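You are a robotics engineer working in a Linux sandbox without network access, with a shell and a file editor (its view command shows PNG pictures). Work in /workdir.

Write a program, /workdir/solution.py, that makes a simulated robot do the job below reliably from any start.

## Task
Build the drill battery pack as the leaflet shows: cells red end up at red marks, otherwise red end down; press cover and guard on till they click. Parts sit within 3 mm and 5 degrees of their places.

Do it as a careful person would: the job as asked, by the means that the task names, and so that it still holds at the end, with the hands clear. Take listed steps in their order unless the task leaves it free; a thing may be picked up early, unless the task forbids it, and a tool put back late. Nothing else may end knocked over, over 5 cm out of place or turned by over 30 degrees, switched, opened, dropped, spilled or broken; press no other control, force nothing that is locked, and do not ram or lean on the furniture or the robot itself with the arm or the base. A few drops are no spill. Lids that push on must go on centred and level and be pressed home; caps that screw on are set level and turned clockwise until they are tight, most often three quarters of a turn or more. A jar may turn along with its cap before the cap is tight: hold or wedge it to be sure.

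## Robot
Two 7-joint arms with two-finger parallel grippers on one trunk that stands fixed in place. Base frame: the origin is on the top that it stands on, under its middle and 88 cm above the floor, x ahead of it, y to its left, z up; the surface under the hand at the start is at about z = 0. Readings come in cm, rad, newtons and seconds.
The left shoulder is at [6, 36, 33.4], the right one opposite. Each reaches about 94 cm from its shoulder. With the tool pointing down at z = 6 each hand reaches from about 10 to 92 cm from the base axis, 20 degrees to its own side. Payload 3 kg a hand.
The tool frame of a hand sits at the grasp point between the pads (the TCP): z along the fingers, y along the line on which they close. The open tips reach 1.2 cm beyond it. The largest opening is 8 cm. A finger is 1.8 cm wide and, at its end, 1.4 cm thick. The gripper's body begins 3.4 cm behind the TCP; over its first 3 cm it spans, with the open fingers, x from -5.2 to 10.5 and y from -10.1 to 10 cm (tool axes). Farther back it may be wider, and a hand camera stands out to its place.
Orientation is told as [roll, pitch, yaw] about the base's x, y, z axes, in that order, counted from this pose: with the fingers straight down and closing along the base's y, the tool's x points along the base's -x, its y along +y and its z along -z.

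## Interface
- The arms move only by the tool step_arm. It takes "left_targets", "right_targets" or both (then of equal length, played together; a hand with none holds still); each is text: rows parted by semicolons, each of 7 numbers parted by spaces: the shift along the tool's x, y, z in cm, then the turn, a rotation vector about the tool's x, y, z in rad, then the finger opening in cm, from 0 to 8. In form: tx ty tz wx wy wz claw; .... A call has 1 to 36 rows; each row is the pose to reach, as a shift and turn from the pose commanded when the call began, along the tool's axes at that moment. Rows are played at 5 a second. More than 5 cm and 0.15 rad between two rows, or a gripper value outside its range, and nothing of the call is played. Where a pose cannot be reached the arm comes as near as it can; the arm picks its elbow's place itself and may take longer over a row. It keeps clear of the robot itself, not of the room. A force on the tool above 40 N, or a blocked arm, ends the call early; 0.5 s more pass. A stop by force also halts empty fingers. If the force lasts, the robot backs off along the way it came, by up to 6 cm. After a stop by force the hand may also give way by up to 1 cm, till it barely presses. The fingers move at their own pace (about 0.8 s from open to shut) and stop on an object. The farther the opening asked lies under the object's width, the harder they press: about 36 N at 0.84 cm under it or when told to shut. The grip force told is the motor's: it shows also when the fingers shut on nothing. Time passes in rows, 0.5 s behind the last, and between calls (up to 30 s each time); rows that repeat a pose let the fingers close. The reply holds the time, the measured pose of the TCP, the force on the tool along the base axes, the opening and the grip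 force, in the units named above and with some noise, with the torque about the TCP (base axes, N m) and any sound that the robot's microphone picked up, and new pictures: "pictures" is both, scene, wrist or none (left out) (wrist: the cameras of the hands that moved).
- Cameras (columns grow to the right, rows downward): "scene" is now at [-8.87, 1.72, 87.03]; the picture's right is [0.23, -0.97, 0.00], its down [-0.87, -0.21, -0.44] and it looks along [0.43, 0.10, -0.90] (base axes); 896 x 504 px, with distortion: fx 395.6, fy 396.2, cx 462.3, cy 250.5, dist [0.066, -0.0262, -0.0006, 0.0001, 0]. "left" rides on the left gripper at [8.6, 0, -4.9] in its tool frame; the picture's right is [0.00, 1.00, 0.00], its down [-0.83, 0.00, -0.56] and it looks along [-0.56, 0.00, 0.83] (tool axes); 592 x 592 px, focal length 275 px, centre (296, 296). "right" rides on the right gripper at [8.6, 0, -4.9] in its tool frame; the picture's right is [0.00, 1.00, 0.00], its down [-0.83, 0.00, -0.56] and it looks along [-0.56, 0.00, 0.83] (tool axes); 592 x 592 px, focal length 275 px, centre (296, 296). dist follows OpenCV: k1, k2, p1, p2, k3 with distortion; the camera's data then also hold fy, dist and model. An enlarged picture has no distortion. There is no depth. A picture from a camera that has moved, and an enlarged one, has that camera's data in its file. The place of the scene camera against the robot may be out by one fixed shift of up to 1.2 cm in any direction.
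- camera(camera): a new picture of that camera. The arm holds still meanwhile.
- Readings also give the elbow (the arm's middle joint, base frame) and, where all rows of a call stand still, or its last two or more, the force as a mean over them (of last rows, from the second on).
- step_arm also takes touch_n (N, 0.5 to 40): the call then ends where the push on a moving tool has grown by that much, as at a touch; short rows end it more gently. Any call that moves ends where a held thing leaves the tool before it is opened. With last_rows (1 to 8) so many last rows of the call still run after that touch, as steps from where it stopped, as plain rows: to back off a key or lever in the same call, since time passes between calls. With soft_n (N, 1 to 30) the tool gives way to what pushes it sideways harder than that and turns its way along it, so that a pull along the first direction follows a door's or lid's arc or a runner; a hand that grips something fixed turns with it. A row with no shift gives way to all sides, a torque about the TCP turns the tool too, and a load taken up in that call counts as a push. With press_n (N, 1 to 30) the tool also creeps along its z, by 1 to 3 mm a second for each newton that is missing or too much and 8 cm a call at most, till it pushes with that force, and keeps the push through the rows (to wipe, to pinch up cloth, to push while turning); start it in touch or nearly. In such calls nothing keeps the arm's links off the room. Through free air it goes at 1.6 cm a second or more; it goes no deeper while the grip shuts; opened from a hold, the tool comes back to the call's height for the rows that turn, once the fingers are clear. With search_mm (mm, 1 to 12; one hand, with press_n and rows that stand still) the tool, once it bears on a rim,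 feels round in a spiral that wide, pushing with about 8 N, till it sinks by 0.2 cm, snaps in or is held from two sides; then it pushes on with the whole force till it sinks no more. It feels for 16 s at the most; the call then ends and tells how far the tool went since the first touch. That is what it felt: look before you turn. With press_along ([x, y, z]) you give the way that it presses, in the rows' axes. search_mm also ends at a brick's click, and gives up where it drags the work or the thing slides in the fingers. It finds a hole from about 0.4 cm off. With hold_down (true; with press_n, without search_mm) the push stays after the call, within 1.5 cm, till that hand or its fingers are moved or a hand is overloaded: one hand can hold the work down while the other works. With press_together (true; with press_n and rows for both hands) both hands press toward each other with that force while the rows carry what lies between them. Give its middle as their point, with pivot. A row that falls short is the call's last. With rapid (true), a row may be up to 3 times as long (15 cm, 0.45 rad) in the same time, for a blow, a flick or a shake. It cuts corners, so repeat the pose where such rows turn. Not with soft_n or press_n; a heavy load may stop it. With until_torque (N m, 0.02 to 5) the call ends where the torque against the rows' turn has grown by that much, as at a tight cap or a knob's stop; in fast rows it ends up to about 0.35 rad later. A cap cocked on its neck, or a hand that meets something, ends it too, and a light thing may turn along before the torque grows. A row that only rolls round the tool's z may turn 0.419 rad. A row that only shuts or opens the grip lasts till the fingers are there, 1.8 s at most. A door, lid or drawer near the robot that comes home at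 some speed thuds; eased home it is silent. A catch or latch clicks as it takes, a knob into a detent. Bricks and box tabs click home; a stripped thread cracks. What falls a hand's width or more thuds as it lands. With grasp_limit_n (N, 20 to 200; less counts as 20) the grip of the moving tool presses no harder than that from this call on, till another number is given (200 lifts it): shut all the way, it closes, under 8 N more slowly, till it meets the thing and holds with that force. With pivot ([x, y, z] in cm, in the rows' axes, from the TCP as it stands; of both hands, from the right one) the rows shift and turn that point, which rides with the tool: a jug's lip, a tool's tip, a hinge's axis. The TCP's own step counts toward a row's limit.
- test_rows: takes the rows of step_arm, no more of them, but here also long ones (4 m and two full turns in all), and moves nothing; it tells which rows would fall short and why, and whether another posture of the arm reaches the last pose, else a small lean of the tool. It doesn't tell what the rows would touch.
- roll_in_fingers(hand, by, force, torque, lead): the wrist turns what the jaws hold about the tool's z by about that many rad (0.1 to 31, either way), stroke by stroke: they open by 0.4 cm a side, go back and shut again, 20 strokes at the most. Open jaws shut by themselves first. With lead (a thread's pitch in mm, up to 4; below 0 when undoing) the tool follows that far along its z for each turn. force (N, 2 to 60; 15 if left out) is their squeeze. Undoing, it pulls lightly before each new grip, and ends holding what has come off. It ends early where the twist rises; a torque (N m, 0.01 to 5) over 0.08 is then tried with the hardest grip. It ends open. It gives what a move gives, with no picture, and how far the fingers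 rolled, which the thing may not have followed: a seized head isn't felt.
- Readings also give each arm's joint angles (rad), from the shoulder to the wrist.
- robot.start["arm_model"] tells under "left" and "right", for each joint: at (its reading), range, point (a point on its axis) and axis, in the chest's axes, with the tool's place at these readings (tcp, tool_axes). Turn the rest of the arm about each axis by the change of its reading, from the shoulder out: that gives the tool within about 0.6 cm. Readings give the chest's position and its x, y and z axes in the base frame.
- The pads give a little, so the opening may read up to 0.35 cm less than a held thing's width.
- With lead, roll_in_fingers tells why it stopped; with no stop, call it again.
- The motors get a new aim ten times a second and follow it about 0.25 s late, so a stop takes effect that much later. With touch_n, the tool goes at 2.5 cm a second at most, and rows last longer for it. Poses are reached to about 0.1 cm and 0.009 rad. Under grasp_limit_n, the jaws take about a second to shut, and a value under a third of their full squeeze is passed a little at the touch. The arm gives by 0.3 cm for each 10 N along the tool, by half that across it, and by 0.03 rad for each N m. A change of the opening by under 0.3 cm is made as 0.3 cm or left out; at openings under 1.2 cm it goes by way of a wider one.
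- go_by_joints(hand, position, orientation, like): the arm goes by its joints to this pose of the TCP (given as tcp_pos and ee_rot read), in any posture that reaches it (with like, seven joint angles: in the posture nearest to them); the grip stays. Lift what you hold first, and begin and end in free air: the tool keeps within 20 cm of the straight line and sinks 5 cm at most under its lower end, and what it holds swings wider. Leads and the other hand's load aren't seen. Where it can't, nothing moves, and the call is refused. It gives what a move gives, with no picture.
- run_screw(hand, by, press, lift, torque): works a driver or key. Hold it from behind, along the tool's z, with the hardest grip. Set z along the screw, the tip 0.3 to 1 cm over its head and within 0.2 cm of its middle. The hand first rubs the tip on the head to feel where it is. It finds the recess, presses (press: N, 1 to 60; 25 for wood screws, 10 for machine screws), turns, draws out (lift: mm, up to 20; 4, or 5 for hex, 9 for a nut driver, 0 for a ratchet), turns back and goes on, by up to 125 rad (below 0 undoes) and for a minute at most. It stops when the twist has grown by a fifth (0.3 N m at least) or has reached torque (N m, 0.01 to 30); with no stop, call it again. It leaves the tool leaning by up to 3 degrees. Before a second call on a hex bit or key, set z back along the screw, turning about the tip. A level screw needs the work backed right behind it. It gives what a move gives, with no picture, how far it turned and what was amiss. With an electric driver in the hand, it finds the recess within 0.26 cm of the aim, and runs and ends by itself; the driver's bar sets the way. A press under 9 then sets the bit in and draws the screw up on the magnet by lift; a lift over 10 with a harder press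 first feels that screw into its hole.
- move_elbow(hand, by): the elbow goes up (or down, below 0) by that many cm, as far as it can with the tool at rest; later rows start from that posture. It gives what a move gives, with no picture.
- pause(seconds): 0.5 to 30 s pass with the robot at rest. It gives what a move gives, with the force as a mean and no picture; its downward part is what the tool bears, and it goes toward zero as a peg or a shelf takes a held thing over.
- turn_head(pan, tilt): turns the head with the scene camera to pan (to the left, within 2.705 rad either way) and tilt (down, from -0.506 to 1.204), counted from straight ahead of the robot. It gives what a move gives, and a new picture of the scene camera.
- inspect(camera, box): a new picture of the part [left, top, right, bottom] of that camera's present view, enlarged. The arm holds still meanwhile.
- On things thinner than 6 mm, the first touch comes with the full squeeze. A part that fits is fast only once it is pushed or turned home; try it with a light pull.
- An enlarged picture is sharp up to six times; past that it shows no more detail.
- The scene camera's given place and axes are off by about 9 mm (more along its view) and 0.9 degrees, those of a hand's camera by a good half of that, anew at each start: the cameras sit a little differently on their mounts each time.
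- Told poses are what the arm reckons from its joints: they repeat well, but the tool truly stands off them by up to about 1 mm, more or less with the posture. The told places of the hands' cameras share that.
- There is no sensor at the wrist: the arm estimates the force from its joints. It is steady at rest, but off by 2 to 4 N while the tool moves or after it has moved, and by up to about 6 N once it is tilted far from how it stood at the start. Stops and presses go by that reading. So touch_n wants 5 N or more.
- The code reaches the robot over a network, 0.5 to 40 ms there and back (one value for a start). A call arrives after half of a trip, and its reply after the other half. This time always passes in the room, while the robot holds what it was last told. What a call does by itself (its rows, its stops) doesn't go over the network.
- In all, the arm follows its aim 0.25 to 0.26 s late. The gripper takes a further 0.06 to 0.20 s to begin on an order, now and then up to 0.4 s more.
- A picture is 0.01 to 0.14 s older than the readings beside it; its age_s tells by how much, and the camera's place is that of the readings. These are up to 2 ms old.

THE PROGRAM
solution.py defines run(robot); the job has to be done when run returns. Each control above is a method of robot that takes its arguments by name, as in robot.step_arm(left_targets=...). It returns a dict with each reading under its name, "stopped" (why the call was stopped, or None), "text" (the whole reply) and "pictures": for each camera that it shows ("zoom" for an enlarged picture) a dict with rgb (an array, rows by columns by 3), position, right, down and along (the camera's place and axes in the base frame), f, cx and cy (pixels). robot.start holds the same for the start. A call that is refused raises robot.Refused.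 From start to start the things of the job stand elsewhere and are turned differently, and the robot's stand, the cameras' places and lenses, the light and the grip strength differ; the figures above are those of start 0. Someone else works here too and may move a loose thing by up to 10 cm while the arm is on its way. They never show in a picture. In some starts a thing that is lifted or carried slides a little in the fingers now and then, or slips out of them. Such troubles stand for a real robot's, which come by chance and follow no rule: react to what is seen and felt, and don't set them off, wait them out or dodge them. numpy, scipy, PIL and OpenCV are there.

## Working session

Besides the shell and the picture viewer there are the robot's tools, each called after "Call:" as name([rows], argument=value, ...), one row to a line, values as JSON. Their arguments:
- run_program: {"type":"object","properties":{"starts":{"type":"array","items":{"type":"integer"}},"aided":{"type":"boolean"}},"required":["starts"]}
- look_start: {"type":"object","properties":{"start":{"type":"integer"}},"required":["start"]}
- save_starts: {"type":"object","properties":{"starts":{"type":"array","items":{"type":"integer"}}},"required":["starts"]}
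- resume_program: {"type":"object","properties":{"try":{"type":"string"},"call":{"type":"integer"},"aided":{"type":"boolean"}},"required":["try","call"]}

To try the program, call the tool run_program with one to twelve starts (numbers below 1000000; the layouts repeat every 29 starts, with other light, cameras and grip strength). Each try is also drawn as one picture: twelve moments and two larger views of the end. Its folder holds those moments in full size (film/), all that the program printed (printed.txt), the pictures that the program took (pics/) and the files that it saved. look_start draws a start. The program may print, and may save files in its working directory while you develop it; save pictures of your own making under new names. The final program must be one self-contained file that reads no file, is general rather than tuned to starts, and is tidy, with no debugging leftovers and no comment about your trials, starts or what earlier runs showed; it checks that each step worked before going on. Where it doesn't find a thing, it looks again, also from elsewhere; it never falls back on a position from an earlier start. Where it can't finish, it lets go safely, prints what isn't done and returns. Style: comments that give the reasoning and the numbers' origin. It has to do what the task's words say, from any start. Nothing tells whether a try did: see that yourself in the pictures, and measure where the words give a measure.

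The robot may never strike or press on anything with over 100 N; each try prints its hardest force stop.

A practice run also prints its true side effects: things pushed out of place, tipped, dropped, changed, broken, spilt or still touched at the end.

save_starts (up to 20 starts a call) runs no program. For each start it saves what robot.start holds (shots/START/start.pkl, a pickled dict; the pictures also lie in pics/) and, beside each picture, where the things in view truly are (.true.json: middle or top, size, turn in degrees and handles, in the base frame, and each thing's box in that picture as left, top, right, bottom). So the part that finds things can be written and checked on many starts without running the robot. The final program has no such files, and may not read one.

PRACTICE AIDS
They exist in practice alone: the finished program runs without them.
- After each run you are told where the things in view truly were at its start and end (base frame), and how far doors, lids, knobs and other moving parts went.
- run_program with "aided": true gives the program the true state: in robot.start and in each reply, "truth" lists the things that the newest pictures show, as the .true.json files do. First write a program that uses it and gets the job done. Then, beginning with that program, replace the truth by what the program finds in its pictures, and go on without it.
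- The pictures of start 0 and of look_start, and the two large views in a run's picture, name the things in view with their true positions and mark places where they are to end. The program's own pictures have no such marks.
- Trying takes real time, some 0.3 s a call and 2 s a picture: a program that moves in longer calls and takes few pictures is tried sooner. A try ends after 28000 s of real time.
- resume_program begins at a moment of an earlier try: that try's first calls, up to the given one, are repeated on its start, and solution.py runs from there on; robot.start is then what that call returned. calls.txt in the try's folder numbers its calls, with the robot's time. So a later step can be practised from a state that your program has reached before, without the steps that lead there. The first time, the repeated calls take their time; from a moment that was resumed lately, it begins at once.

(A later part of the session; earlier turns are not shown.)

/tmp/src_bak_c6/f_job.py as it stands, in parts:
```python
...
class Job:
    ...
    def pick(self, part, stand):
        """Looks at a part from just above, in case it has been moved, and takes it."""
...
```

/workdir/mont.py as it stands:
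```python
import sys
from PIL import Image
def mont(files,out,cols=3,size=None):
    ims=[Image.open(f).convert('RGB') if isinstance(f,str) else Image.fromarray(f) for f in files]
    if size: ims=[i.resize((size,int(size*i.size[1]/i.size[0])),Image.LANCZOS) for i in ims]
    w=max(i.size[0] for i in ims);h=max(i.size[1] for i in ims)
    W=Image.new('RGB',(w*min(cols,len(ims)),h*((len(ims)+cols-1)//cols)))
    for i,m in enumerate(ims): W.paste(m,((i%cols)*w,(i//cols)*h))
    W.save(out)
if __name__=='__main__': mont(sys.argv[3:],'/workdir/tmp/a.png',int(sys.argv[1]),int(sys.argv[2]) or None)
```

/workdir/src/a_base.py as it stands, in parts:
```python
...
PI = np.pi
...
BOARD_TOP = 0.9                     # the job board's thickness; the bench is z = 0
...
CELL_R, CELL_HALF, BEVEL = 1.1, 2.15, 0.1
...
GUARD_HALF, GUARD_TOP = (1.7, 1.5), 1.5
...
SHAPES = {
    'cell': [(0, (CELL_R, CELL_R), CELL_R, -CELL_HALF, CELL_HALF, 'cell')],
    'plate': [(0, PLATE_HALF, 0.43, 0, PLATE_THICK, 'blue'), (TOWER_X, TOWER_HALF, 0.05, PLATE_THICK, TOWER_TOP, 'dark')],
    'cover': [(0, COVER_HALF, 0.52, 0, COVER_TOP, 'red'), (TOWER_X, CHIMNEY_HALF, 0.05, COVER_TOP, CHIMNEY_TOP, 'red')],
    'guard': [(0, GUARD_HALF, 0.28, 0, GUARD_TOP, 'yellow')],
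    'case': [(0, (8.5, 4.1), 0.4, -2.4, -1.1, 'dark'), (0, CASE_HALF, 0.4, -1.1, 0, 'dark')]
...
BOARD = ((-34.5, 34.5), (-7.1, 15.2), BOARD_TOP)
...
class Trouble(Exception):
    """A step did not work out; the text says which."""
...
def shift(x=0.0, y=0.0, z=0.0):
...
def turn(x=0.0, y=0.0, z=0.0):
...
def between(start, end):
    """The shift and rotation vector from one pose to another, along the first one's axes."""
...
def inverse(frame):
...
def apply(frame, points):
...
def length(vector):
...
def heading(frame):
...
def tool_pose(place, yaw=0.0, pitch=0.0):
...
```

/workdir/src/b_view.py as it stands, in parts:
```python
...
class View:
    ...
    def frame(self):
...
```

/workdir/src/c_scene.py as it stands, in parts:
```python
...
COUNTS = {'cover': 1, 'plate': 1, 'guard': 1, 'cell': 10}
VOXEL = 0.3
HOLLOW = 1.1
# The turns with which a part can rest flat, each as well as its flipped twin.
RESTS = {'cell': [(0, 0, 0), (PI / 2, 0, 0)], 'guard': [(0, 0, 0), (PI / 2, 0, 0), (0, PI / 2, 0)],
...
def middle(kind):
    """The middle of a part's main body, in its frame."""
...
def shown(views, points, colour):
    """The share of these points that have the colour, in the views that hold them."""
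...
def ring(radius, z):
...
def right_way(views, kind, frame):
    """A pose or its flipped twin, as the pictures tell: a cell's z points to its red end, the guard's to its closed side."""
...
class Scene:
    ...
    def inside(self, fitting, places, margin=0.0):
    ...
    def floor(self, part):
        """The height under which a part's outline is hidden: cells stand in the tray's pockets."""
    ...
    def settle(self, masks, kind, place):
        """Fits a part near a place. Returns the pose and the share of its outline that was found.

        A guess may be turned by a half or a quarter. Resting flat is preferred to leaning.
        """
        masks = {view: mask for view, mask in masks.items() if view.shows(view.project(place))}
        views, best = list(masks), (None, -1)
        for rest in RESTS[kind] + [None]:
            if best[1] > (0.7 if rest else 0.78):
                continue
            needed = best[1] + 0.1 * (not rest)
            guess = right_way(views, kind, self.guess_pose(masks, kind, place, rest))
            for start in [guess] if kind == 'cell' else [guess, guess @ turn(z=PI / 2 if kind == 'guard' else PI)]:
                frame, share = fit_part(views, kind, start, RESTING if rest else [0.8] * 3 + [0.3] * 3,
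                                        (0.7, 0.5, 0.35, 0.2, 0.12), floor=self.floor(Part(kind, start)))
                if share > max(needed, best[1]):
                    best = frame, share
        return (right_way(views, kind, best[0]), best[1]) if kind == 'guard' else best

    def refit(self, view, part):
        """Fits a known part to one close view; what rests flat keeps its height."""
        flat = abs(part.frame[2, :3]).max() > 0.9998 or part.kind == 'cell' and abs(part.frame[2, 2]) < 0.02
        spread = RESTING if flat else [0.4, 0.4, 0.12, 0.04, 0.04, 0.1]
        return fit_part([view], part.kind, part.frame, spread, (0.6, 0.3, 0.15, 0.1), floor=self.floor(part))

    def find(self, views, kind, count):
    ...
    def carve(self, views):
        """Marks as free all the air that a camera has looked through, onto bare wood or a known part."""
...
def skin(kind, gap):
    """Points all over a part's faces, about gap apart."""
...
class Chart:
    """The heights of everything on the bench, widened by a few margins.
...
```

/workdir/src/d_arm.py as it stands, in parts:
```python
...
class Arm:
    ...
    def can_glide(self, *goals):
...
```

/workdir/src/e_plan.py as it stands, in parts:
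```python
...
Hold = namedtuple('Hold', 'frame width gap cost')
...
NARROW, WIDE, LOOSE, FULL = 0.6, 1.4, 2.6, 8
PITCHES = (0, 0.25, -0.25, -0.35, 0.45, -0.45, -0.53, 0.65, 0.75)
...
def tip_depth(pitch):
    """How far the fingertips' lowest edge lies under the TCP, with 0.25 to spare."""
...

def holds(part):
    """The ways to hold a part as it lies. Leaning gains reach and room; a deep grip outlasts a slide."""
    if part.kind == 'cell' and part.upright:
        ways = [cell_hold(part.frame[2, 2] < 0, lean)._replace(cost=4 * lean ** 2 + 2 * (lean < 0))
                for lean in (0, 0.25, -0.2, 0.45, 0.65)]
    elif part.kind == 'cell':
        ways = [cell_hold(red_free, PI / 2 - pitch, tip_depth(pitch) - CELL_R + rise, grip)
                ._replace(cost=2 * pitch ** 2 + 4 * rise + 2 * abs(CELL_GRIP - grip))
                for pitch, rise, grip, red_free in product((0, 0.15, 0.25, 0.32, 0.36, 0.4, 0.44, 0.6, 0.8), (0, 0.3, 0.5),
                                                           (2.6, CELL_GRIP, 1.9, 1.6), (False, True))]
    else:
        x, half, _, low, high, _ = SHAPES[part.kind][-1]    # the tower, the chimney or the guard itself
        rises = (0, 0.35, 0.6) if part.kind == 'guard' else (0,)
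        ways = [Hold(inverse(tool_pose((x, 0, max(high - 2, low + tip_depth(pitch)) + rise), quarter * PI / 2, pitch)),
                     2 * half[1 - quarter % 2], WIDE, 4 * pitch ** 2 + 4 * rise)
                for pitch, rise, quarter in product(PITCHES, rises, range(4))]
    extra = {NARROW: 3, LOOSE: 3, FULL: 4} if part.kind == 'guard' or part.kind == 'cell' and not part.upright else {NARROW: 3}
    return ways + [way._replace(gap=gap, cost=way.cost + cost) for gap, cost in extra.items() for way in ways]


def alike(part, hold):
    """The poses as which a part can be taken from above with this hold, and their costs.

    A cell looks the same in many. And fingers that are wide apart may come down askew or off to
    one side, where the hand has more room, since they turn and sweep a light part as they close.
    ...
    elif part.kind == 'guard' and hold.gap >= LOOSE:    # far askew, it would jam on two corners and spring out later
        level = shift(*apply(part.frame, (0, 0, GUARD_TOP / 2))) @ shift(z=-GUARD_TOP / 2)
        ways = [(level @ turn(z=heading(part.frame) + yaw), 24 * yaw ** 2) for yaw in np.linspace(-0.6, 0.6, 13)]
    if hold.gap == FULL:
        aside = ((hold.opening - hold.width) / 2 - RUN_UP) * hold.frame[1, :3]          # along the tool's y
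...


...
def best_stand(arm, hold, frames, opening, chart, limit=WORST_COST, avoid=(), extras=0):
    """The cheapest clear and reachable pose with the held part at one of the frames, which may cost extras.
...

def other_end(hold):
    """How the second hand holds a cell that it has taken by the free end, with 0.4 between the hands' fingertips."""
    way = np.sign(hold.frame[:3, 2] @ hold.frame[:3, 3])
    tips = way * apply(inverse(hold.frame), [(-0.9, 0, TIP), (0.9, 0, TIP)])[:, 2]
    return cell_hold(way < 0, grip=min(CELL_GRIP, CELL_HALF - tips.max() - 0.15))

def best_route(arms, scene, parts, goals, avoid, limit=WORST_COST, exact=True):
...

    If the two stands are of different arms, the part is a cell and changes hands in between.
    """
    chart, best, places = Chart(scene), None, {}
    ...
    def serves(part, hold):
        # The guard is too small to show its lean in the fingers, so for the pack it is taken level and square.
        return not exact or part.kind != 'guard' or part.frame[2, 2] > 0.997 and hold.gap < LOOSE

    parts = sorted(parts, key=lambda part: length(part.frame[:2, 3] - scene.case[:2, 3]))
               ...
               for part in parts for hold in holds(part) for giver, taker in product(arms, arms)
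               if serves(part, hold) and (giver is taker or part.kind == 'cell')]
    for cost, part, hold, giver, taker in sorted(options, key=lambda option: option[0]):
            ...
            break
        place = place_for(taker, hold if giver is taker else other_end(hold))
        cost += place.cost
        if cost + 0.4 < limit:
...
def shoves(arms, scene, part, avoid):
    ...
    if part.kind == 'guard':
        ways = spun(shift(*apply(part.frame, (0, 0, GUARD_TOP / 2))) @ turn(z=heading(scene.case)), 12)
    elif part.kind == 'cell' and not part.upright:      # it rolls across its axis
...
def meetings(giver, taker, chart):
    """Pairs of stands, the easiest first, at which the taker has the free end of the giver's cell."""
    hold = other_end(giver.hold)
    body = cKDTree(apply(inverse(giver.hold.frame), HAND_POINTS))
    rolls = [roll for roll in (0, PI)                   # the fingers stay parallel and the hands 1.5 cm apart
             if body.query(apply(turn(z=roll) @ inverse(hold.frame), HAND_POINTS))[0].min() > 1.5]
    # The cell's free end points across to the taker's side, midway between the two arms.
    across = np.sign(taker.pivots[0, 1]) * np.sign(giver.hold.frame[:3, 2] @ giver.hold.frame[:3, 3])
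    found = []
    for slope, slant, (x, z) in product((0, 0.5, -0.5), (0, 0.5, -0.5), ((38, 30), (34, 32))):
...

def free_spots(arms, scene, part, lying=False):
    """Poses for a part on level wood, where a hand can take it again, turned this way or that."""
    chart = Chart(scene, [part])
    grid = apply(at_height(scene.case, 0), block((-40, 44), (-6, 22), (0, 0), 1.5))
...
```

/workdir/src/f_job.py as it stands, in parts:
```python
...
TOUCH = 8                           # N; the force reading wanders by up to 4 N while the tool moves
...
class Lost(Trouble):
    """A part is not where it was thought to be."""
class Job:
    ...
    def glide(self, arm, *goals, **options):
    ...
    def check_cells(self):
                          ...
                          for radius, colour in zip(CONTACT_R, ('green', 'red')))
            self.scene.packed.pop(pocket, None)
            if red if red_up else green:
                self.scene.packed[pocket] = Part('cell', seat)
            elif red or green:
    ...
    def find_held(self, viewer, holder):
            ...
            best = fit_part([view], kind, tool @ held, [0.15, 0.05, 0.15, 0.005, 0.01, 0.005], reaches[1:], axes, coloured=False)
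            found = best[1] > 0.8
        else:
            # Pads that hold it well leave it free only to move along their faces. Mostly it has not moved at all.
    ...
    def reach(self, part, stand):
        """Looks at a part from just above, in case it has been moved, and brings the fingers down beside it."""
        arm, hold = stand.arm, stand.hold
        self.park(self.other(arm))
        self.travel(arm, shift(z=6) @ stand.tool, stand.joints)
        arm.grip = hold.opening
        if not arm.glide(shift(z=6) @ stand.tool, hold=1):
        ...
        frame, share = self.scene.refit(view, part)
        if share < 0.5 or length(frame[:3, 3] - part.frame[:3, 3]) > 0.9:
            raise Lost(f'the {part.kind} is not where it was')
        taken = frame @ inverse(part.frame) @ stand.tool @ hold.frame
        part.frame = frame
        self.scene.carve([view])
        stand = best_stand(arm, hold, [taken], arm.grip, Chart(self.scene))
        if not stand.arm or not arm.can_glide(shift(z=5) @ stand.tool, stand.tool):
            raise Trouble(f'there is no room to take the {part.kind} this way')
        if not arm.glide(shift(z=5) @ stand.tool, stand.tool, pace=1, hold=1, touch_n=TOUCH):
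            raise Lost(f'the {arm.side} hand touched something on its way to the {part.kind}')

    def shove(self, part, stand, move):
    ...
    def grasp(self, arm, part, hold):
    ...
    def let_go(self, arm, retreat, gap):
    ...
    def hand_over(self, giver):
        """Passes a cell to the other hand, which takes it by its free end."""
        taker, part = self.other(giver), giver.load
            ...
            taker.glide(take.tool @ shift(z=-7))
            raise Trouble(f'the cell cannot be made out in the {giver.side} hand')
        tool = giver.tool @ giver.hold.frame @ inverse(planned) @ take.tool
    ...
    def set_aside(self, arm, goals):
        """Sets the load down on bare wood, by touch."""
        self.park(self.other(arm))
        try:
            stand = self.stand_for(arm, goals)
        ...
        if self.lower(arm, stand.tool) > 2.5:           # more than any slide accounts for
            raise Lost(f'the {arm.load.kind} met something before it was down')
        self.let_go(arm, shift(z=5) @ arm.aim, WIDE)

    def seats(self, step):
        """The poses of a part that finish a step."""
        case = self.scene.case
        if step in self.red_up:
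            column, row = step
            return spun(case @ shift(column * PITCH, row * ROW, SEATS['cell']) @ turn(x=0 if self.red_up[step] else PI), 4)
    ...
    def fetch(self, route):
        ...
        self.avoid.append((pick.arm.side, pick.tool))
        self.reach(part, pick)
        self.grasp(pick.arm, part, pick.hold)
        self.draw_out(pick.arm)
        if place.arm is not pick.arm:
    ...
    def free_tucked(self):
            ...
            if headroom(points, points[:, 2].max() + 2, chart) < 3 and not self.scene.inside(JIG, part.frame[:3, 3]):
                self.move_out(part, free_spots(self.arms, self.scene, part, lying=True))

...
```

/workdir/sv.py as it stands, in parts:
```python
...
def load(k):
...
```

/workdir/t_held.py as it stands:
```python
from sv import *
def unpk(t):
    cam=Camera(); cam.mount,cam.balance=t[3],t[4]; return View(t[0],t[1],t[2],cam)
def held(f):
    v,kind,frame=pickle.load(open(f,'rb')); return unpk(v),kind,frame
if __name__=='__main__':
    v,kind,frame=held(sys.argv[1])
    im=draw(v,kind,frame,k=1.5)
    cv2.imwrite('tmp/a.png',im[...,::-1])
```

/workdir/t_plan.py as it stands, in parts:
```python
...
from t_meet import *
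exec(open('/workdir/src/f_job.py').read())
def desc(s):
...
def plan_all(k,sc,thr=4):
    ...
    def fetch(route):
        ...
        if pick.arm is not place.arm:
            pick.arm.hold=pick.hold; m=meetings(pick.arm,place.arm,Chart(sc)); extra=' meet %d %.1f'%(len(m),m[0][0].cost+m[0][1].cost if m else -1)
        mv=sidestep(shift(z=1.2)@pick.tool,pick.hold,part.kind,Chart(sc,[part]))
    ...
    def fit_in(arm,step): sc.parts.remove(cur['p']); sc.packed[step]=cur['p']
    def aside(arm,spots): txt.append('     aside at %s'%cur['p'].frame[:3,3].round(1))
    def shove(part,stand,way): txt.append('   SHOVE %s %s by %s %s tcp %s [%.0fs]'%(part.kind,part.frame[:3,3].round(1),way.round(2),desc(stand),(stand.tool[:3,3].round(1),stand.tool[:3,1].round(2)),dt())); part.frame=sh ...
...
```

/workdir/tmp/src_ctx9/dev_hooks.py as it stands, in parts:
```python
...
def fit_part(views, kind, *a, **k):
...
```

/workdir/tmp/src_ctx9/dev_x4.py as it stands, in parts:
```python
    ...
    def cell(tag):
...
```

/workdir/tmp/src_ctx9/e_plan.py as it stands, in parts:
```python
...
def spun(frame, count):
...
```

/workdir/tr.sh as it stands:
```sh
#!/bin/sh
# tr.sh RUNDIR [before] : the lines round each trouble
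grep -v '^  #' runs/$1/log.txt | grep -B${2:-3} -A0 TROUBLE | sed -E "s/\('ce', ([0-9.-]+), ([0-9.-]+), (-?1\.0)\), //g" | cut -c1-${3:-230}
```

```bash
cd /workdir && cat t_meet.py | head -40; cat t_find.py | head -40; ./tr.sh runs/033_start177 6 | head -30 | cut -c1-200
```

```text
from sv import *
class Rb: pass
def arms_for(k):
    r=Rb(); r.start=pickle.load(open(f'shots/{k%29}/start.pkl','rb')); return Arm(r,'right'),Arm(r,'left')
def scene_of(f):
    st=pickle.load(open(f,'rb')); sc=Scene(st['arms'][0]['case']); sc.others=st['others']; sc.parts=[Part(*p) for p in st['parts']]; sc.packed={k:Part(*p) for k,p in st['done'].items()}; return sc
if __name__=='__main__':
  R,L=arms_for(17); sc=scene_of('runs/016_start17/state039.pkl')
  print(L.low,L.high,R.low,R.high)
  L.hold=cell_hold(False); L.aim=tool_pose((41.8,43.5,4.7),np.radians(-106))
  hub=tool_pose((34,16.2,38)); q0=L.posture(hub)
  for g,t in meetings(L,R,Chart(sc))[:8]:
    path=np.linspace(q0,g.joints,20); T=L.forward(path)[0]
    print('%.1f %.1f'%(g.cost,t.cost),g.joints.round(1),t.joints.round(1),'x',g.tool[:3,0].round(1),'z',g.tool[:3,2].round(1),'minz %.1f'%T[:,2,3].min(),Rotation.from_matrix(g.tool[:3,:3]@DOWN).as_euler('xyz').round(2))
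# t_find.py [drop|first] [kinds] [filter] : finder against the truth
from t_held import *
import json
NAMES={'pack cell':'cell','link plate':'plate','pack cover':'cover','contact guard':'guard'}
TOP={'cell':0,'plate':2.25,'cover':3.6,'guard':.75}
def first_truth(k):
    out={}
    for f in glob.glob(f'shots/{k%29}/pics/*.true.json'):
        d=json.load(open(f))
        for t in d.get('things',d):
            if t['name'] in NAMES: out[t['name'],tuple(np.round(t['centre']))]=t
    return list(out.values())
def sets(which):
    if which=='drop':
        for f in sorted(glob.glob('runs/034_*/drop[134].pkl')):
            v,t,c=pickle.load(open(f,'rb')); yield f[5:],v,t,c
    else:
        seen=set()
        for d in sorted(glob.glob('runs/*_start*'))[::-1]:
            fs=sorted(glob.glob(d+'/views0[34]*.pkl')); ss=sorted(glob.glob(d+'/state*.pkl'))
            k=int(d.split('start')[1])
            if not fs or not ss or k in seen or int(d[5:8])<26: continue
            seen.add(k); yield d[5:],pickle.load(open(fs[0],'rb')),first_truth(k),pickle.load(open(ss[0],'rb'))['arms'][0]['case']
_settle=Scene.settle; SH=[]
def settle(s,views,kind,guess):
    r=_settle(s,views,kind,guess); SH.append((kind,r[0],r[1],guess)); return r
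Scene.settle=settle
def check(name,v,truth,case,kinds,verbose=False):
    vs=[unpk(t) for t in v]; sc=Scene(case); t0=time.time(); SH.clear(); msg=[]; sh=[]
    for kind,n in COUNTS.items():
        if kind in kinds: sc.find(vs,kind,n)
    left=list(sc.parts)
    for t in truth:
        kind=NAMES[t['name']]
        if kind not in kinds: continue
        c=lambda p:apply(p.frame,(0,0,TOP[kind]))
        p=min([p for p in left if p.kind==kind],key=lambda p:length(c(p)-t['centre']),default=None)
        if p is None or length(c(p)-t['centre'])>1.5: msg.append('MISS %s %s t%d'%(kind,t['centre'],t['tilt'])); continue
        left.remove(p); tilt=np.degrees(np.arccos(np.clip(p.frame[2,2],-1,1))); e=length(c(p)-t['centre'])
        s=max([x[2] for x in SH if x[1] is p.frame],default=0); sh.append(s)grep: runs/runs/033_start177/log.txt: No such file or directory
```

```bash
cd /workdir && cat pic.py; for r in 177 188 200 201; do grep -B1 '^  cells' runs/033_start$r/log.txt | grep inspect | head -1; done; ls runs | grep 033
```

```text
# pic.py RUN N... : paths of the pictures taken by my calls N (log numbering)
import sys,re,glob
run='/workdir/runs/'+sys.argv[1]
calls=[int(m.group(1)) for m in re.finditer(r'^  #(\d+) (camera|inspect)',open(run+'/log.txt').read(),re.M)]
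pics=[p for p in sorted(glob.glob(run+'/pics/*.png')) if '/000_' not in p]
print(' '.join(pics[calls.index(int(n))] for n in sys.argv[2:]))
  #60 inspect
  #81 inspect
  #249 inspect
  #123 inspect
033_start174
033_start175
033_start176
033_start177
033_start182
033_start187
033_start188
033_start193
033_start194
033_start200
033_start201
033_start202
```

```bash
cd /workdir && python mont.py 2 600 $(python pic.py 033_start177 60) $(python pic.py 033_start188 81) $(python pic.py 033_start200 249) $(python pic.py 033_start201 123)
```

```text
(no output)
```

View /workdir/tmp/a.png

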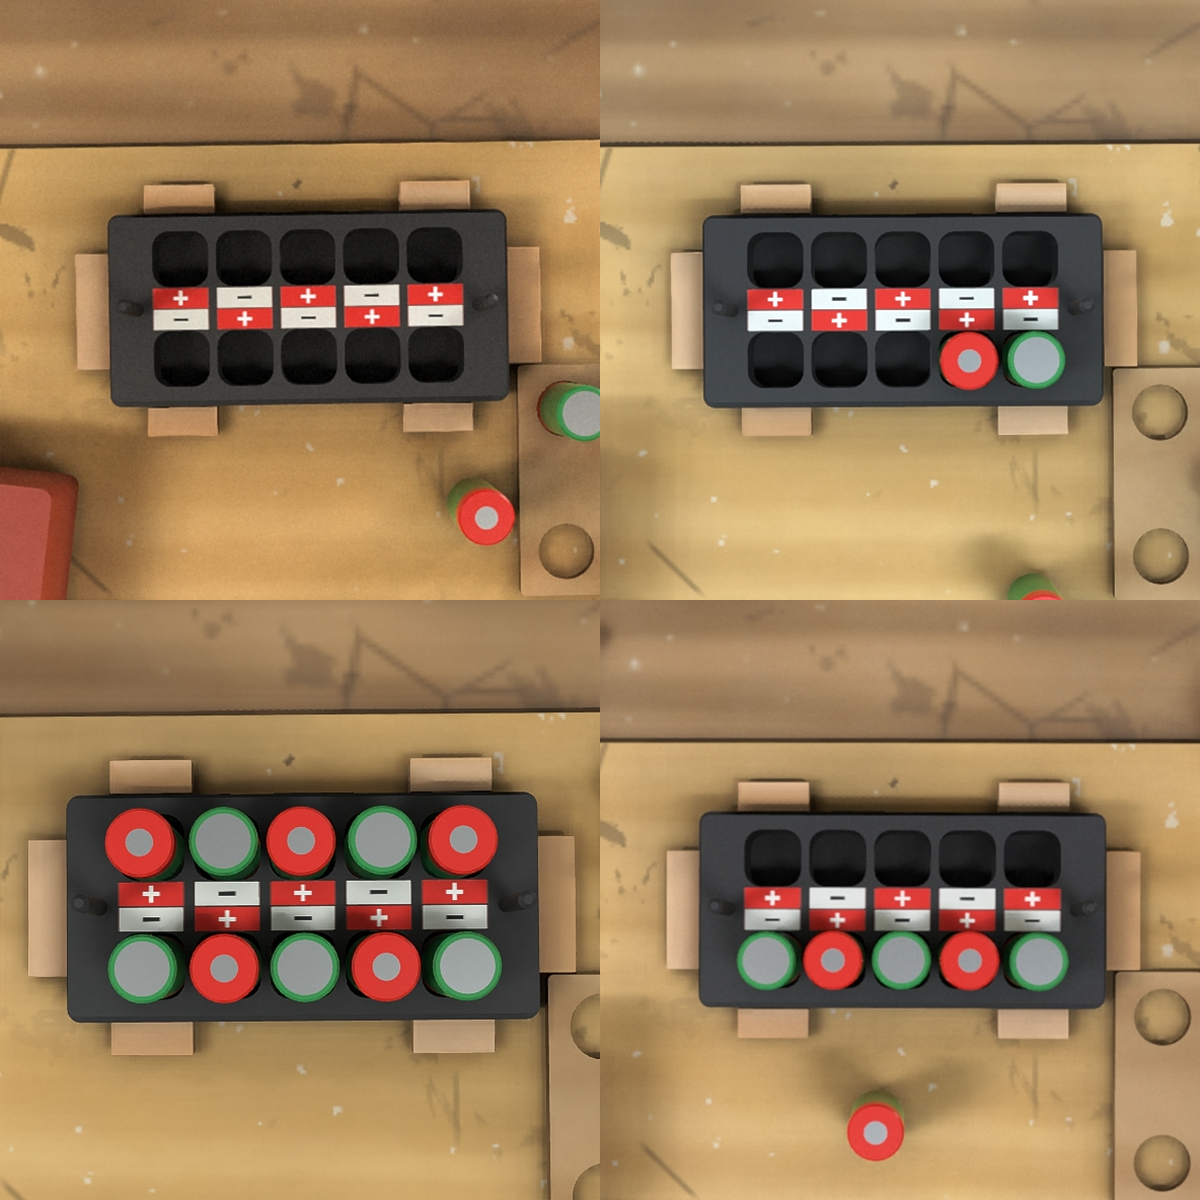

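```bash
cd /workdir && python - <<'E'
import re
def sub(f,a,b):
    s=open(f).read(); assert s.count(a)==1,(f,a,s.count(a)); open(f,'w').write(s.replace(a,b))
c='src/c_scene.py'; e='src/e_plan.py'; j='src/f_job.py'
sub(c,"""VOXEL = 0.3
HOLLOW = 1.1
""","""VOXEL = 0.3                         # fine enough to tell two cells apart that touch
HOLLOW = 1.25                       # rim over middle in brightness: 1 on the guard's closed side, 1.5 and more on its open one
""")
sub(c,"""        return (right_way(views, kind, best[0]), best[1]) if kind == 'guard' else best
""","""        # Some corner of a larger thing may well match the outline in two views, but not in more.
        return right_way(views, kind, best[0]) if kind == 'guard' else best[0], best[1] - 0.2 * (len(views) < 3)
""")
sub(c,"""        return fit_part([view], part.kind, part.frame, spread, (0.6, 0.3, 0.15, 0.1), floor=self.floor(part))
""","""        best = part.frame, 0.0
        for x, y in ((0, 0), (0.8, 0), (-0.8, 0), (0, 0.8), (0, -0.8)):     # a fit only draws in from 0.6
            if best[1] < 0.7:
                fit = fit_part([view], part.kind, shift(x, y) @ part.frame, spread, (0.6, 0.3, 0.15, 0.1), floor=self.floor(part))
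                best = max(best, fit, key=lambda each: each[1])
        return best
""")
sub(j,"""            self.scene.packed.pop(pocket, None)
            if red if red_up else green:
""","""            contact = apply(upright, ring(0.25, CELL_HALF))
            if (red or green) and shown(views, contact, 'grey') - shown(views, contact, 'dark') < 0.5:
                continue                                # a dropped cell lies across the pocket and hides it
            self.scene.packed.pop(pocket, None)
            if red if red_up else green:
""")
sub(j,'''        """Looks at a part from just above, in case it has been moved, and brings the fingers down beside it."""
''','''        """Looks at a part from just above, in case it has been moved, and brings the fingers down beside it.

        Returns the hold that they will have.
        """
''')
sub(j,"""        if share < 0.5 or length(frame[:3, 3] - part.frame[:3, 3]) > 0.9:
            raise Lost(f'the {part.kind} is not where it was')
        taken = frame @ inverse(part.frame) @ stand.tool @ hold.frame
        part.frame = frame
        self.scene.carve([view])
        stand = best_stand(arm, hold, [taken], arm.grip, Chart(self.scene))
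        if not stand.arm or not arm.can_glide(shift(z=5) @ stand.tool, stand.tool):
            raise Trouble(f'there is no room to take the {part.kind} this way')
        if not arm.glide(shift(z=5) @ stand.tool, stand.tool, pace=1, hold=1, touch_n=TOUCH):
            raise Lost(f'the {arm.side} hand touched something on its way to the {part.kind}')
""","""        if share < 0.5 or length(frame[:3, 3] - part.frame[:3, 3]) > 1.5:
            raise Lost(f'the {part.kind} is not where it was')
        exact = frame @ inverse(part.frame) @ stand.tool
        back = (stand.tool - exact)[:3, 3]              # where room is tight, the pads may be up to 0.4 off instead
        part.frame = frame
        self.scene.carve([view])
        chart = Chart(self.scene)
        for slack in np.linspace(0, back * min(1, 0.4 / max(length(back), 0.01)), 4):
            stand = best_stand(arm, hold, [shift(*slack) @ exact @ hold.frame], arm.grip, chart)
            if stand.arm:
                break
        if not stand.arm or not arm.can_glide(shift(z=5) @ stand.tool, stand.tool):
            raise Trouble(f'there is no room to take the {part.kind} this way')
        if not arm.glide(shift(z=5) @ stand.tool, stand.tool, pace=1, hold=1, touch_n=TOUCH):
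            raise Lost(f'the {arm.side} hand touched something on its way to the {part.kind}')
        x, _, z = between(stand.tool, exact)[:3]        # along y the fingers bring it to the middle
        return hold._replace(frame=shift(x, 0, z) @ hold.frame)
""")
sub(j,"""        self.reach(part, pick)
        self.grasp(pick.arm, part, pick.hold)
""","""        self.grasp(pick.arm, part, self.reach(part, pick))
""")
sub('t_meet.py',"sc.others=st['others'];","sc.others=np.pad(st['others'],((0,sc.shape[0]-len(st['others'])),(0,0)),'edge');")
E
./build.sh src/dev_hooks.py; cat sv.py | head -20; python t_why2.py runs/033_start177/state293.pkl 45 16 | cut -c1-260
```

```text
1977 solution.py
import pickle,glob,sys,time,os
exec(''.join(open(f).read() for f in sorted(glob.glob('/workdir/src/[a-e]_*.py'))))
from mont import mont
np.set_printoptions(precision=3,suppress=True,linewidth=200)
NOM=pose(CAMERA_PLACE,CAMERA_AXES)
def surveys():
    out={}
    for f in sorted(glob.glob('/workdir/runs/*/survey.pkl')):
        if int(f.split('/')[-2][:3])>=13: out[int(f.split('start')[-1].split('/')[0])]=f
    return out
def load(k):
    d=pickle.load(open(surveys()[k],'rb')); out={}
    for side,e in d.items():
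        cam=Camera(); cam.mount=e['mount']
        out[side]=dict(cam=cam,case=e['case'],**{n:[View(*v,cam) for v in e[n]] for n in ('cal','views','first')})
    return out
def draw(v,kind,frame,k=2,col=(0,255,255),im=None):
    if im is None: im=cv2.resize(v.raw,None,fx=k,fy=k,interpolation=cv2.INTER_CUBIC)
    for p,_,_ in outline_of(kind,apply(inverse(frame),v.frame[:3,3]),v.focal):
        for u in (v.project(apply(frame,p))+.5)*k:
32.3 hold 0.8+0.0 gap 1.4 [45.  16.2  1.7] z [ 0.43  0.   -0.9 ] x [0.9 0.  0.4] fing 1 {'cam': 0, 'box': 5, 'flange': 4, 'body': 3} r crowd 0.0 strain 0.1 link 0 | l crowd 0.0 strain 2.3 link 2
33.7 hold 2.2+0.0 gap 1.4 [45.  16.2  2.1] z [ 0.43  0.   -0.9 ] x [0.9 0.  0.4] fing 1 {'cam': 0, 'box': 5, 'flange': 4, 'body': 3} r crowd 0.0 strain 0.1 link 0 | l crowd 0.0 strain 2.1 link 2
33.9 hold 3.8+0.0 gap 2.6 [45.  16.2  1.7] z [ 0.43  0.   -0.9 ] x [0.9 0.  0.4] fing 3 {'cam': 0, 'box': 5, 'flange': 4, 'body': 3} r crowd 0.0 strain 0.1 link 0 | l crowd 0.0 strain 2.3 link 2
34.0 hold 2.5+0.0 gap 1.4 [45.  16.2  2.1] z [ 0.51  0.   -0.86] x [-0.9 -0.  -0.5] fing 1 {'cam': 0, 'box': 1, 'flange': 4, 'body': 3} r crowd 0.0 strain 0.3 link 3 | l crowd 0.0 strain None link None
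34.1 hold 3.8+0.2 gap 2.6 [45.  16.2  1.7] z [ 0.43 -0.04 -0.9 ] x [ 0.9 -0.1  0.4] fing 3 {'cam': 0, 'box': 5, 'flange': 4, 'body': 3} r crowd 0.0 strain 0.1 link 0 | l crowd 0.0 strain 3.4 link 0
34.6 hold 3.8+0.2 gap 2.6 [45.  16.2  1.7] z [ 0.43  0.05 -0.9 ] x [0.9 0.1 0.4] fing 2 {'cam': 0, 'box': 5, 'flange': 4, 'body': 2} r crowd 0.0 strain 0.2 link 0 | l crowd 0.0 strain 1.3 link 2
34.7 hold 3.2+0.0 gap 1.4 [45.  16.2  2.3] z [ 0.43  0.   -0.9 ] x [0.9 0.  0.4] fing 1 {'cam': 0, 'box': 5, 'flange': 4, 'body': 3} r crowd 0.0 strain 0.1 link 0 | l crowd 0.0 strain 2.0 link 3
34.9 hold 3.8+1.0 gap 2.6 [45.  16.2  1.7] z [ 0.43 -0.08 -0.9 ] x [ 0.9 -0.2  0.4] fing 3 {'cam': 0, 'box': 5, 'flange': 4, 'body': 3} r crowd 0.0 strain 0.1 link 0 | l crowd 0.0 strain None link None
34.9 hold 3.8+1.0 gap 2.6 [45.  16.2  1.7] z [ 0.43 -0.08 -0.9 ] x [-0.9  0.2 -0.4] fing 3 {'cam': 1, 'box': 0, 'flange': 4, 'body': 3} r crowd 0.0 strain 0.2 link 0 | l crowd 0.0 strain None link None
34.9 hold 4.8+0.0 gap 8.0 [45.1 15.1  1.7] z [ 0.43  0.   -0.9 ] x [0.9 0.  0.4] fing 3 {'cam': 0, 'box': 5, 'flange': 4, 'body': 3} r crowd 0.0 strain 0.2 link 0 | l crowd 0.0 strain 1.8 link 3
34.9 hold 4.8+0.0 gap 8.0 [45.  17.3  1.7] z [ 0.43  0.   -0.9 ] x [0.9 0.  0.4] fing 3 {'cam': 0, 'box': 5, 'flange': 4, 'body': 3} r crowd 0.0 strain 0.1 link 0 | l crowd 0.0 strain 2.8 link 0
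34.9 hold 4.8+0.0 gap 8.0 [45.1 15.1  1.7] z [ 0.43  0.   -0.9 ] x [-0.9 -0.  -0.4] fing 3 {'cam': 1, 'box': 0, 'flange': 4, 'body': 3} r crowd 0.0 strain 0.2 link 0 | l crowd 0.0 strain 1.8 link 3
35.0 hold 3.5+0.0 gap 1.4 [45.  16.2  2.4] z [ 0.51  0.   -0.86] x [-0.9 -0.  -0.5] fing 1 {'cam': 0, 'box': 1, 'flange': 5, 'body': 3} r crowd 0.0 strain 0.3 link 3 | l crowd 0.0 strain 4.8 link 3
35.1 hold 4.8+0.2 gap 8.0 [44.9 15.1  1.7] z [ 0.43 -0.04 -0.9 ] x [ 0.9 -0.1  0.4] fing 3 {'cam': 0, 'box': 5, 'flange': 4, 'body': 3} r crowd 0.0 strain 0.1 link 0 | l crowd 0.0 strain 2.9 link 3
```

```bash
cd /workdir && python - <<'E'
import re
def sub(f,a,b):
    s=open(f).read(); assert s.count(a)==1,(f,a,s.count(a)); open(f,'w').write(s.replace(a,b))
c='src/c_scene.py'; e='src/e_plan.py'; j='src/f_job.py'
sub(e,'''def holds(part):
''','''def box_of(guard):
    """The guard as a box on whichever face it lies: its middle with z turned up, in its own frame, and its half size."""
    axes = max((turn(x=x * PI / 2, y=y * PI / 2) for x, y in ((0, 0), (2, 0), (1, 0), (-1, 0), (0, 1), (0, -1))),
               key=lambda axes: (guard.frame @ axes)[2, 2])
    return middle('guard') @ axes, abs(axes[:3, :3].T) @ (*GUARD_HALF, GUARD_TOP / 2)


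def box_hold(box, half, quarter, pitch=0.0, rise=0.0, back=0.0):
    """A box held from above, 2 deep at most. The grip may be higher, or farther back on the side that the hand leans to."""
    place = back * np.sign(pitch), 0, max(half[2] - 2, tip_depth(pitch) - half[2]) + rise
    return Hold(inverse(box @ turn(z=quarter * PI / 2) @ tool_pose(place, 0, pitch)), 2 * half[1 - quarter % 2], WIDE,
                4 * pitch ** 2 + 4 * rise + 2.5 * back)


def holds(part):
''')
sub(e,"""    else:
        x, half, _, low, high, _ = SHAPES[part.kind][-1]    # the tower, the chimney or the guard itself
        rises = (0, 0.35, 0.6) if part.kind == 'guard' else (0,)
        ways = [Hold(inverse(tool_pose((x, 0, max(high - 2, low + tip_depth(pitch)) + rise), quarter * PI / 2, pitch)),
                     2 * half[1 - quarter % 2], WIDE, 4 * pitch ** 2 + 4 * rise)
                for pitch, rise, quarter in product(PITCHES, rises, range(4))]
""","""    elif part.kind == 'guard':
        box, half = box_of(part)                        # on its side it is taken high, so that its foot can be set down first
        ways = [box_hold(box, half, quarter, pitch, rise + 1.5 * (half[2] - GUARD_TOP / 2), back)
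                for pitch, rise, back, quarter in product(PITCHES, (0, 0.35, 0.6), (0, 0.8, 1.5), range(4)) if pitch or not back]
    else:
        x, half, _, low, high, _ = SHAPES[part.kind][-1]    # the tower or the chimney
        ways = [box_hold(shift(x, 0, (low + high) / 2), (*half, (high - low) / 2), quarter, pitch)
                for pitch, quarter in product(PITCHES, range(4))]
""")
sub(e,"""        level = shift(*apply(part.frame, (0, 0, GUARD_TOP / 2))) @ shift(z=-GUARD_TOP / 2)
        ways = [(level @ turn(z=heading(part.frame) + yaw), 24 * yaw ** 2) for yaw in np.linspace(-0.6, 0.6, 13)]
""","""        box = box_of(part)[0]
        now = part.frame @ box                          # and if it leans on an edge, a sweep may tip it over
        ways = [(shift(*now[:3, 3]) @ turn(z=heading(now) + yaw) @ inverse(box), 24 * yaw ** 2 + 4 * (hold.gap == FULL and now[2, 2] < 0.99))
                for yaw in np.linspace(-0.6, 0.6, 13)]
""")
sub(e,'''def other_end(hold):
    """How the second hand holds a cell that it has taken by the free end, with 0.4 between the hands' fingertips."""
    way = np.sign(hold.frame[:3, 2] @ hold.frame[:3, 3])
''','''def free_end(kind, hold):
    """1 if a held part's z points away from the hand, else -1."""
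    return np.sign(hold.frame[:3, 2] @ (hold.frame @ middle(kind))[:3, 3])


def other_end(kind, hold):
    """How the second hand holds a part that it has taken by the free end.

    On the guard it has the other two sides. On a cell 0.4 is left between the hands' fingertips.
    """
    if kind == 'guard':
        return box_hold(middle(kind), (*GUARD_HALF, GUARD_TOP / 2), int(abs(hold.frame[1, 1]) > 0.7))
    way = free_end(kind, hold)
''')
sub(e,"""    If the two stands are of different arms, the part is a cell and changes hands in between.
""","""    If the two stands are of different arms, the part changes hands in between, which turns it over.
""")
sub(e,"""        # The guard is too small to show its lean in the fingers, so for the pack it is taken level and square.
        return not exact or part.kind != 'guard' or part.frame[2, 2] > 0.997 and hold.gap < LOOSE
""","""        # The guard is too small to show its lean in the fingers, so for the pack it is taken level, square and centred.
        return not exact or part.kind != 'guard' or (part.frame[2, 2] > 0.997 and hold.gap < LOOSE
                                                     and length(inverse(hold.frame)[:2, 3]) < 0.1)

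    def changes_hands(part):
        return (False, True) if part.kind == 'cell' else (part.kind == 'guard' and part.frame[2, 2] < -0.7,)
""")
sub(e,"""               if serves(part, hold) and (giver is taker or part.kind == 'cell')]""","""               if serves(part, hold) and (giver is not taker) in changes_hands(part)]""")
sub(e,"other_end(hold))\n","other_end(part.kind, hold))\n")
sub(e,'''at which the taker has the free end of the giver's cell."""
    hold = other_end(giver.hold)
''','''at which the taker has the free end of the giver's load."""
    hold = other_end(giver.load.kind, giver.hold)
''')
sub(e,"""    # The cell's free end points across to the taker's side, midway between the two arms.
    across = np.sign(taker.pivots[0, 1]) * np.sign(giver.hold.frame[:3, 2] @ giver.hold.frame[:3, 3])
""","""    # The free end points across to the taker's side, midway between the two arms.
    across = np.sign(taker.pivots[0, 1]) * free_end(giver.load.kind, giver.hold)
""")
sub(e,"""    rolls = [roll for roll in (0, PI)                   # the fingers stay parallel and the hands 1.5 cm apart
""","""    rolls = [roll for roll in (0, PI)                   # the hands stay 1.5 cm apart
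""")
sub(e,'''def free_spots(arms, scene, part, lying=False):
    """Poses for a part on level wood, where a hand can take it again, turned this way or that."""
''','''def free_spots(arms, scene, part, anyhow=False):
    """Poses for a part on level wood, where a hand can take it again: fit for use, or else anyhow."""
''')
sub(e,"""    if part.kind == 'cell':
        rests = [shift(z=CELL_HALF), shift(z=CELL_HALF) @ turn(x=PI)] + [shift(z=CELL_R) @ turn(y=PI / 2)] * lying
        return [frame @ rest for spot in spots for frame in spun(shift(*spot), 8) for rest in rests]
    return [frame for spot in spots for frame in spun(shift(*spot) @ axes, 4 if part.kind == 'guard' else 2)]
""","""    rests = [turn()]
    if part.kind == 'cell':
        rests += [turn(x=PI)] + [turn(y=PI / 2)] * anyhow
    elif part.kind == 'guard' and abs(part.frame[2, 2]) < 0.7:  # from its side it is stood on one edge, and falls flat
        rests = [way @ turn(x=0.6) @ inverse(way) for way in spun(turn(), 4)]
    elif part.kind == 'guard' and anyhow:
        rests += [turn(x=PI)]
    rests = [shift(z=-apply(rest, skin(part.kind, 0.8))[:, 2].min()) @ rest for rest in rests]
    return [frame @ rest for spot in spots for rest in rests
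            for frame in spun(shift(*spot) @ axes, {'cell': 8, 'guard': 4}.get(part.kind, 2))]
""")
s=open(j).read().replace('lying=True','anyhow=True'); open(j,'w').write(s)
sub(e,"""        ways = spun(shift(*apply(part.frame, (0, 0, GUARD_TOP / 2))) @ turn(z=heading(scene.case)), 12)""","""        ways = spun(shift(*(part.frame @ middle('guard'))[:3, 3]) @ turn(z=heading(scene.case)), 12)""")
sub(j,'''        """Passes a cell to the other hand, which takes it by its free end."""''','''        """Passes a part to the other hand, which takes it by its free end."""''')
sub(j,"f'the cell cannot be made out in the {giver.side} hand'","f'the {part.kind} cannot be made out in the {giver.side} hand'")
sub(j,"""            found = best[1] > 0.8
""","""            found = best[1] > (0.8 if viewer is holder else 0.5)        # from the other hand, a finger hides one side
""")
sub(j,"""        self.let_go(arm, shift(z=5) @ arm.aim, WIDE)

    def seats""","""        self.let_go(arm, shift(z=5) @ arm.aim, WIDE)
        part.frame = stand.tool @ arm.hold.frame
        if part.kind == 'guard' and part.frame[2, 2] > 0:
            spot = part.frame[:2, 3]
            part.frame = shift(*spot, BOARD_TOP * self.scene.inside(BOARD, spot)) @ turn(z=heading(part.frame))

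    def seats""")
sub(j,'''        """Sets the load down on bare wood, by touch."""
''','''        """Sets the load down on bare wood, by touch."""
        part = arm.load
''')
sub(j,"raise Lost(f'the {arm.load.kind} met something before it was down')","raise Lost(f'the {part.kind} met something before it was down')")
sub('t_plan.py',"pick.arm.hold=pick.hold;","pick.arm.hold=pick.hold; pick.arm.load=part;")
sub('t_plan.py',"txt.append('     aside at %s'%cur['p'].frame[:3,3].round(1))","""
        p=cur['p']; txt.append('     aside at %s z %s'%(p.frame[:3,3].round(1),p.frame[:3,2].round(2)))
        if p.kind=='guard' and p.frame[2,2]>0: p.frame=shift(*p.frame[:2,3],.9*sc.inside(BOARD,p.frame[:2,3]))@turn(z=heading(p.frame))""")
E
./build.sh src/dev_hooks.py; python t_plan.py runs/033_start177/state293.pkl
```

```text
2020 solution.py
3 22s
   FAIL guard no hand can take the guard
```

```bash
cd /workdir && python t_why2.py runs/033_start177/state293.pkl 45 16 | cut -c1-260; cat tmp/hm2.py
```

```text
32.3 hold 0.8+0.0 gap 1.4 [45.  16.2  1.7] z [ 0.43  0.   -0.9 ] x [0.9 0.  0.4] fing 1 {'cam': 0, 'box': 5, 'flange': 4, 'body': 3} r crowd 0.0 strain 0.1 link 0 | l crowd 0.0 strain 2.3 link 2
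33.4 hold 2.8+0.0 gap 1.4 [44.2 16.2  1.7] z [ 0.43  0.   -0.9 ] x [0.9 0.  0.4] fing 2 {'cam': 0, 'box': 5, 'flange': 5, 'body': 4} r crowd 0.0 strain 0.1 link 0 | l crowd 0.0 strain 2.5 link 3
33.7 hold 2.2+0.0 gap 1.4 [45.  16.2  2.1] z [ 0.43  0.   -0.9 ] x [0.9 0.  0.4] fing 1 {'cam': 0, 'box': 5, 'flange': 4, 'body': 3} r crowd 0.0 strain 0.1 link 0 | l crowd 0.0 strain 2.1 link 2
33.7 hold 3.1+0.0 gap 1.4 [44.2 16.2  1.8] z [ 0.51  0.   -0.86] x [-0.9 -0.  -0.5] fing 2 {'cam': 0, 'box': 1, 'flange': 4, 'body': 4} r crowd 0.0 strain 0.4 link 4 | l crowd 0.0 strain None link None
33.9 hold 3.8+0.0 gap 2.6 [45.  16.2  1.7] z [ 0.43  0.   -0.9 ] x [0.9 0.  0.4] fing 3 {'cam': 0, 'box': 5, 'flange': 4, 'body': 3} r crowd 0.0 strain 0.1 link 0 | l crowd 0.0 strain 2.3 link 2
34.0 hold 2.5+0.0 gap 1.4 [45.  16.2  2.1] z [ 0.51  0.   -0.86] x [-0.9 -0.  -0.5] fing 1 {'cam': 0, 'box': 1, 'flange': 4, 'body': 3} r crowd 0.0 strain 0.3 link 3 | l crowd 0.0 strain None link None
34.1 hold 3.8+0.2 gap 2.6 [45.  16.2  1.7] z [ 0.43 -0.04 -0.9 ] x [ 0.9 -0.1  0.4] fing 3 {'cam': 0, 'box': 5, 'flange': 4, 'body': 3} r crowd 0.0 strain 0.1 link 0 | l crowd 0.0 strain 3.4 link 0
34.6 hold 3.8+0.2 gap 2.6 [45.  16.2  1.7] z [ 0.43  0.05 -0.9 ] x [0.9 0.1 0.4] fing 2 {'cam': 0, 'box': 5, 'flange': 4, 'body': 2} r crowd 0.0 strain 0.2 link 0 | l crowd 0.0 strain 1.3 link 2
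34.7 hold 3.2+0.0 gap 1.4 [45.  16.2  2.3] z [ 0.43  0.   -0.9 ] x [0.9 0.  0.4] fing 1 {'cam': 0, 'box': 5, 'flange': 4, 'body': 3} r crowd 0.0 strain 0.1 link 0 | l crowd 0.0 strain 2.0 link 3
34.8 hold 4.2+0.0 gap 1.4 [44.2 16.2  2.1] z [ 0.43  0.   -0.9 ] x [0.9 0.  0.4] fing 2 {'cam': 0, 'box': 5, 'flange': 5, 'body': 4} r crowd 0.0 strain 0.1 link 0 | l crowd 0.0 strain 2.3 link 3
34.9 hold 3.8+1.0 gap 2.6 [45.  16.2  1.7] z [ 0.43 -0.08 -0.9 ] x [ 0.9 -0.2  0.4] fing 3 {'cam': 0, 'box': 5, 'flange': 4, 'body': 3} r crowd 0.0 strain 0.1 link 0 | l crowd 0.0 strain None link None
34.9 hold 3.8+1.0 gap 2.6 [45.  16.2  1.7] z [ 0.43 -0.08 -0.9 ] x [-0.9  0.2 -0.4] fing 3 {'cam': 1, 'box': 0, 'flange': 4, 'body': 3} r crowd 0.0 strain 0.2 link 0 | l crowd 0.0 strain None link None
34.9 hold 4.8+0.0 gap 8.0 [45.1 15.1  1.7] z [ 0.43  0.   -0.9 ] x [0.9 0.  0.4] fing 3 {'cam': 0, 'box': 5, 'flange': 4, 'body': 3} r crowd 0.0 strain 0.2 link 0 | l crowd 0.0 strain 1.8 link 3
34.9 hold 4.8+0.0 gap 8.0 [45.  17.3  1.7] z [ 0.43  0.   -0.9 ] x [0.9 0.  0.4] fing 3 {'cam': 0, 'box': 5, 'flange': 4, 'body': 3} r crowd 0.0 strain 0.1 link 0 | l crowd 0.0 strain 2.8 link 0
import sys; sys.path.insert(0,'/workdir')
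from t_plan import *
for k in map(int,sys.argv[1:]):
    sc=scene_of(f'tmp/st/start{k}/state.pkl')
    print(k,k%29,sc.case[:3,3].round(2),[(p.kind,p.frame[:3,3].round(2),p.frame[:3,2].round(2),round(np.degrees(heading(p.frame)))) for p in sc.parts if p.frame[0,3]>42 and 5<p.frame[1,3]<25])
    xs=np.arange(43.5,51.1,0.3)
    for y in np.arange(9,20.1,0.5):
        i=((np.c_[xs,np.full(len(xs),y)]-CORNER)/sc.GRAIN+.5).astype(int)
        print('%4.1f'%y,' '.join('%4.1f'%v if v else '   .' for v in sc.others[i[:,0],i[:,1]]))
    print('    ',' '.join('%4.1f'%v for v in xs))
```

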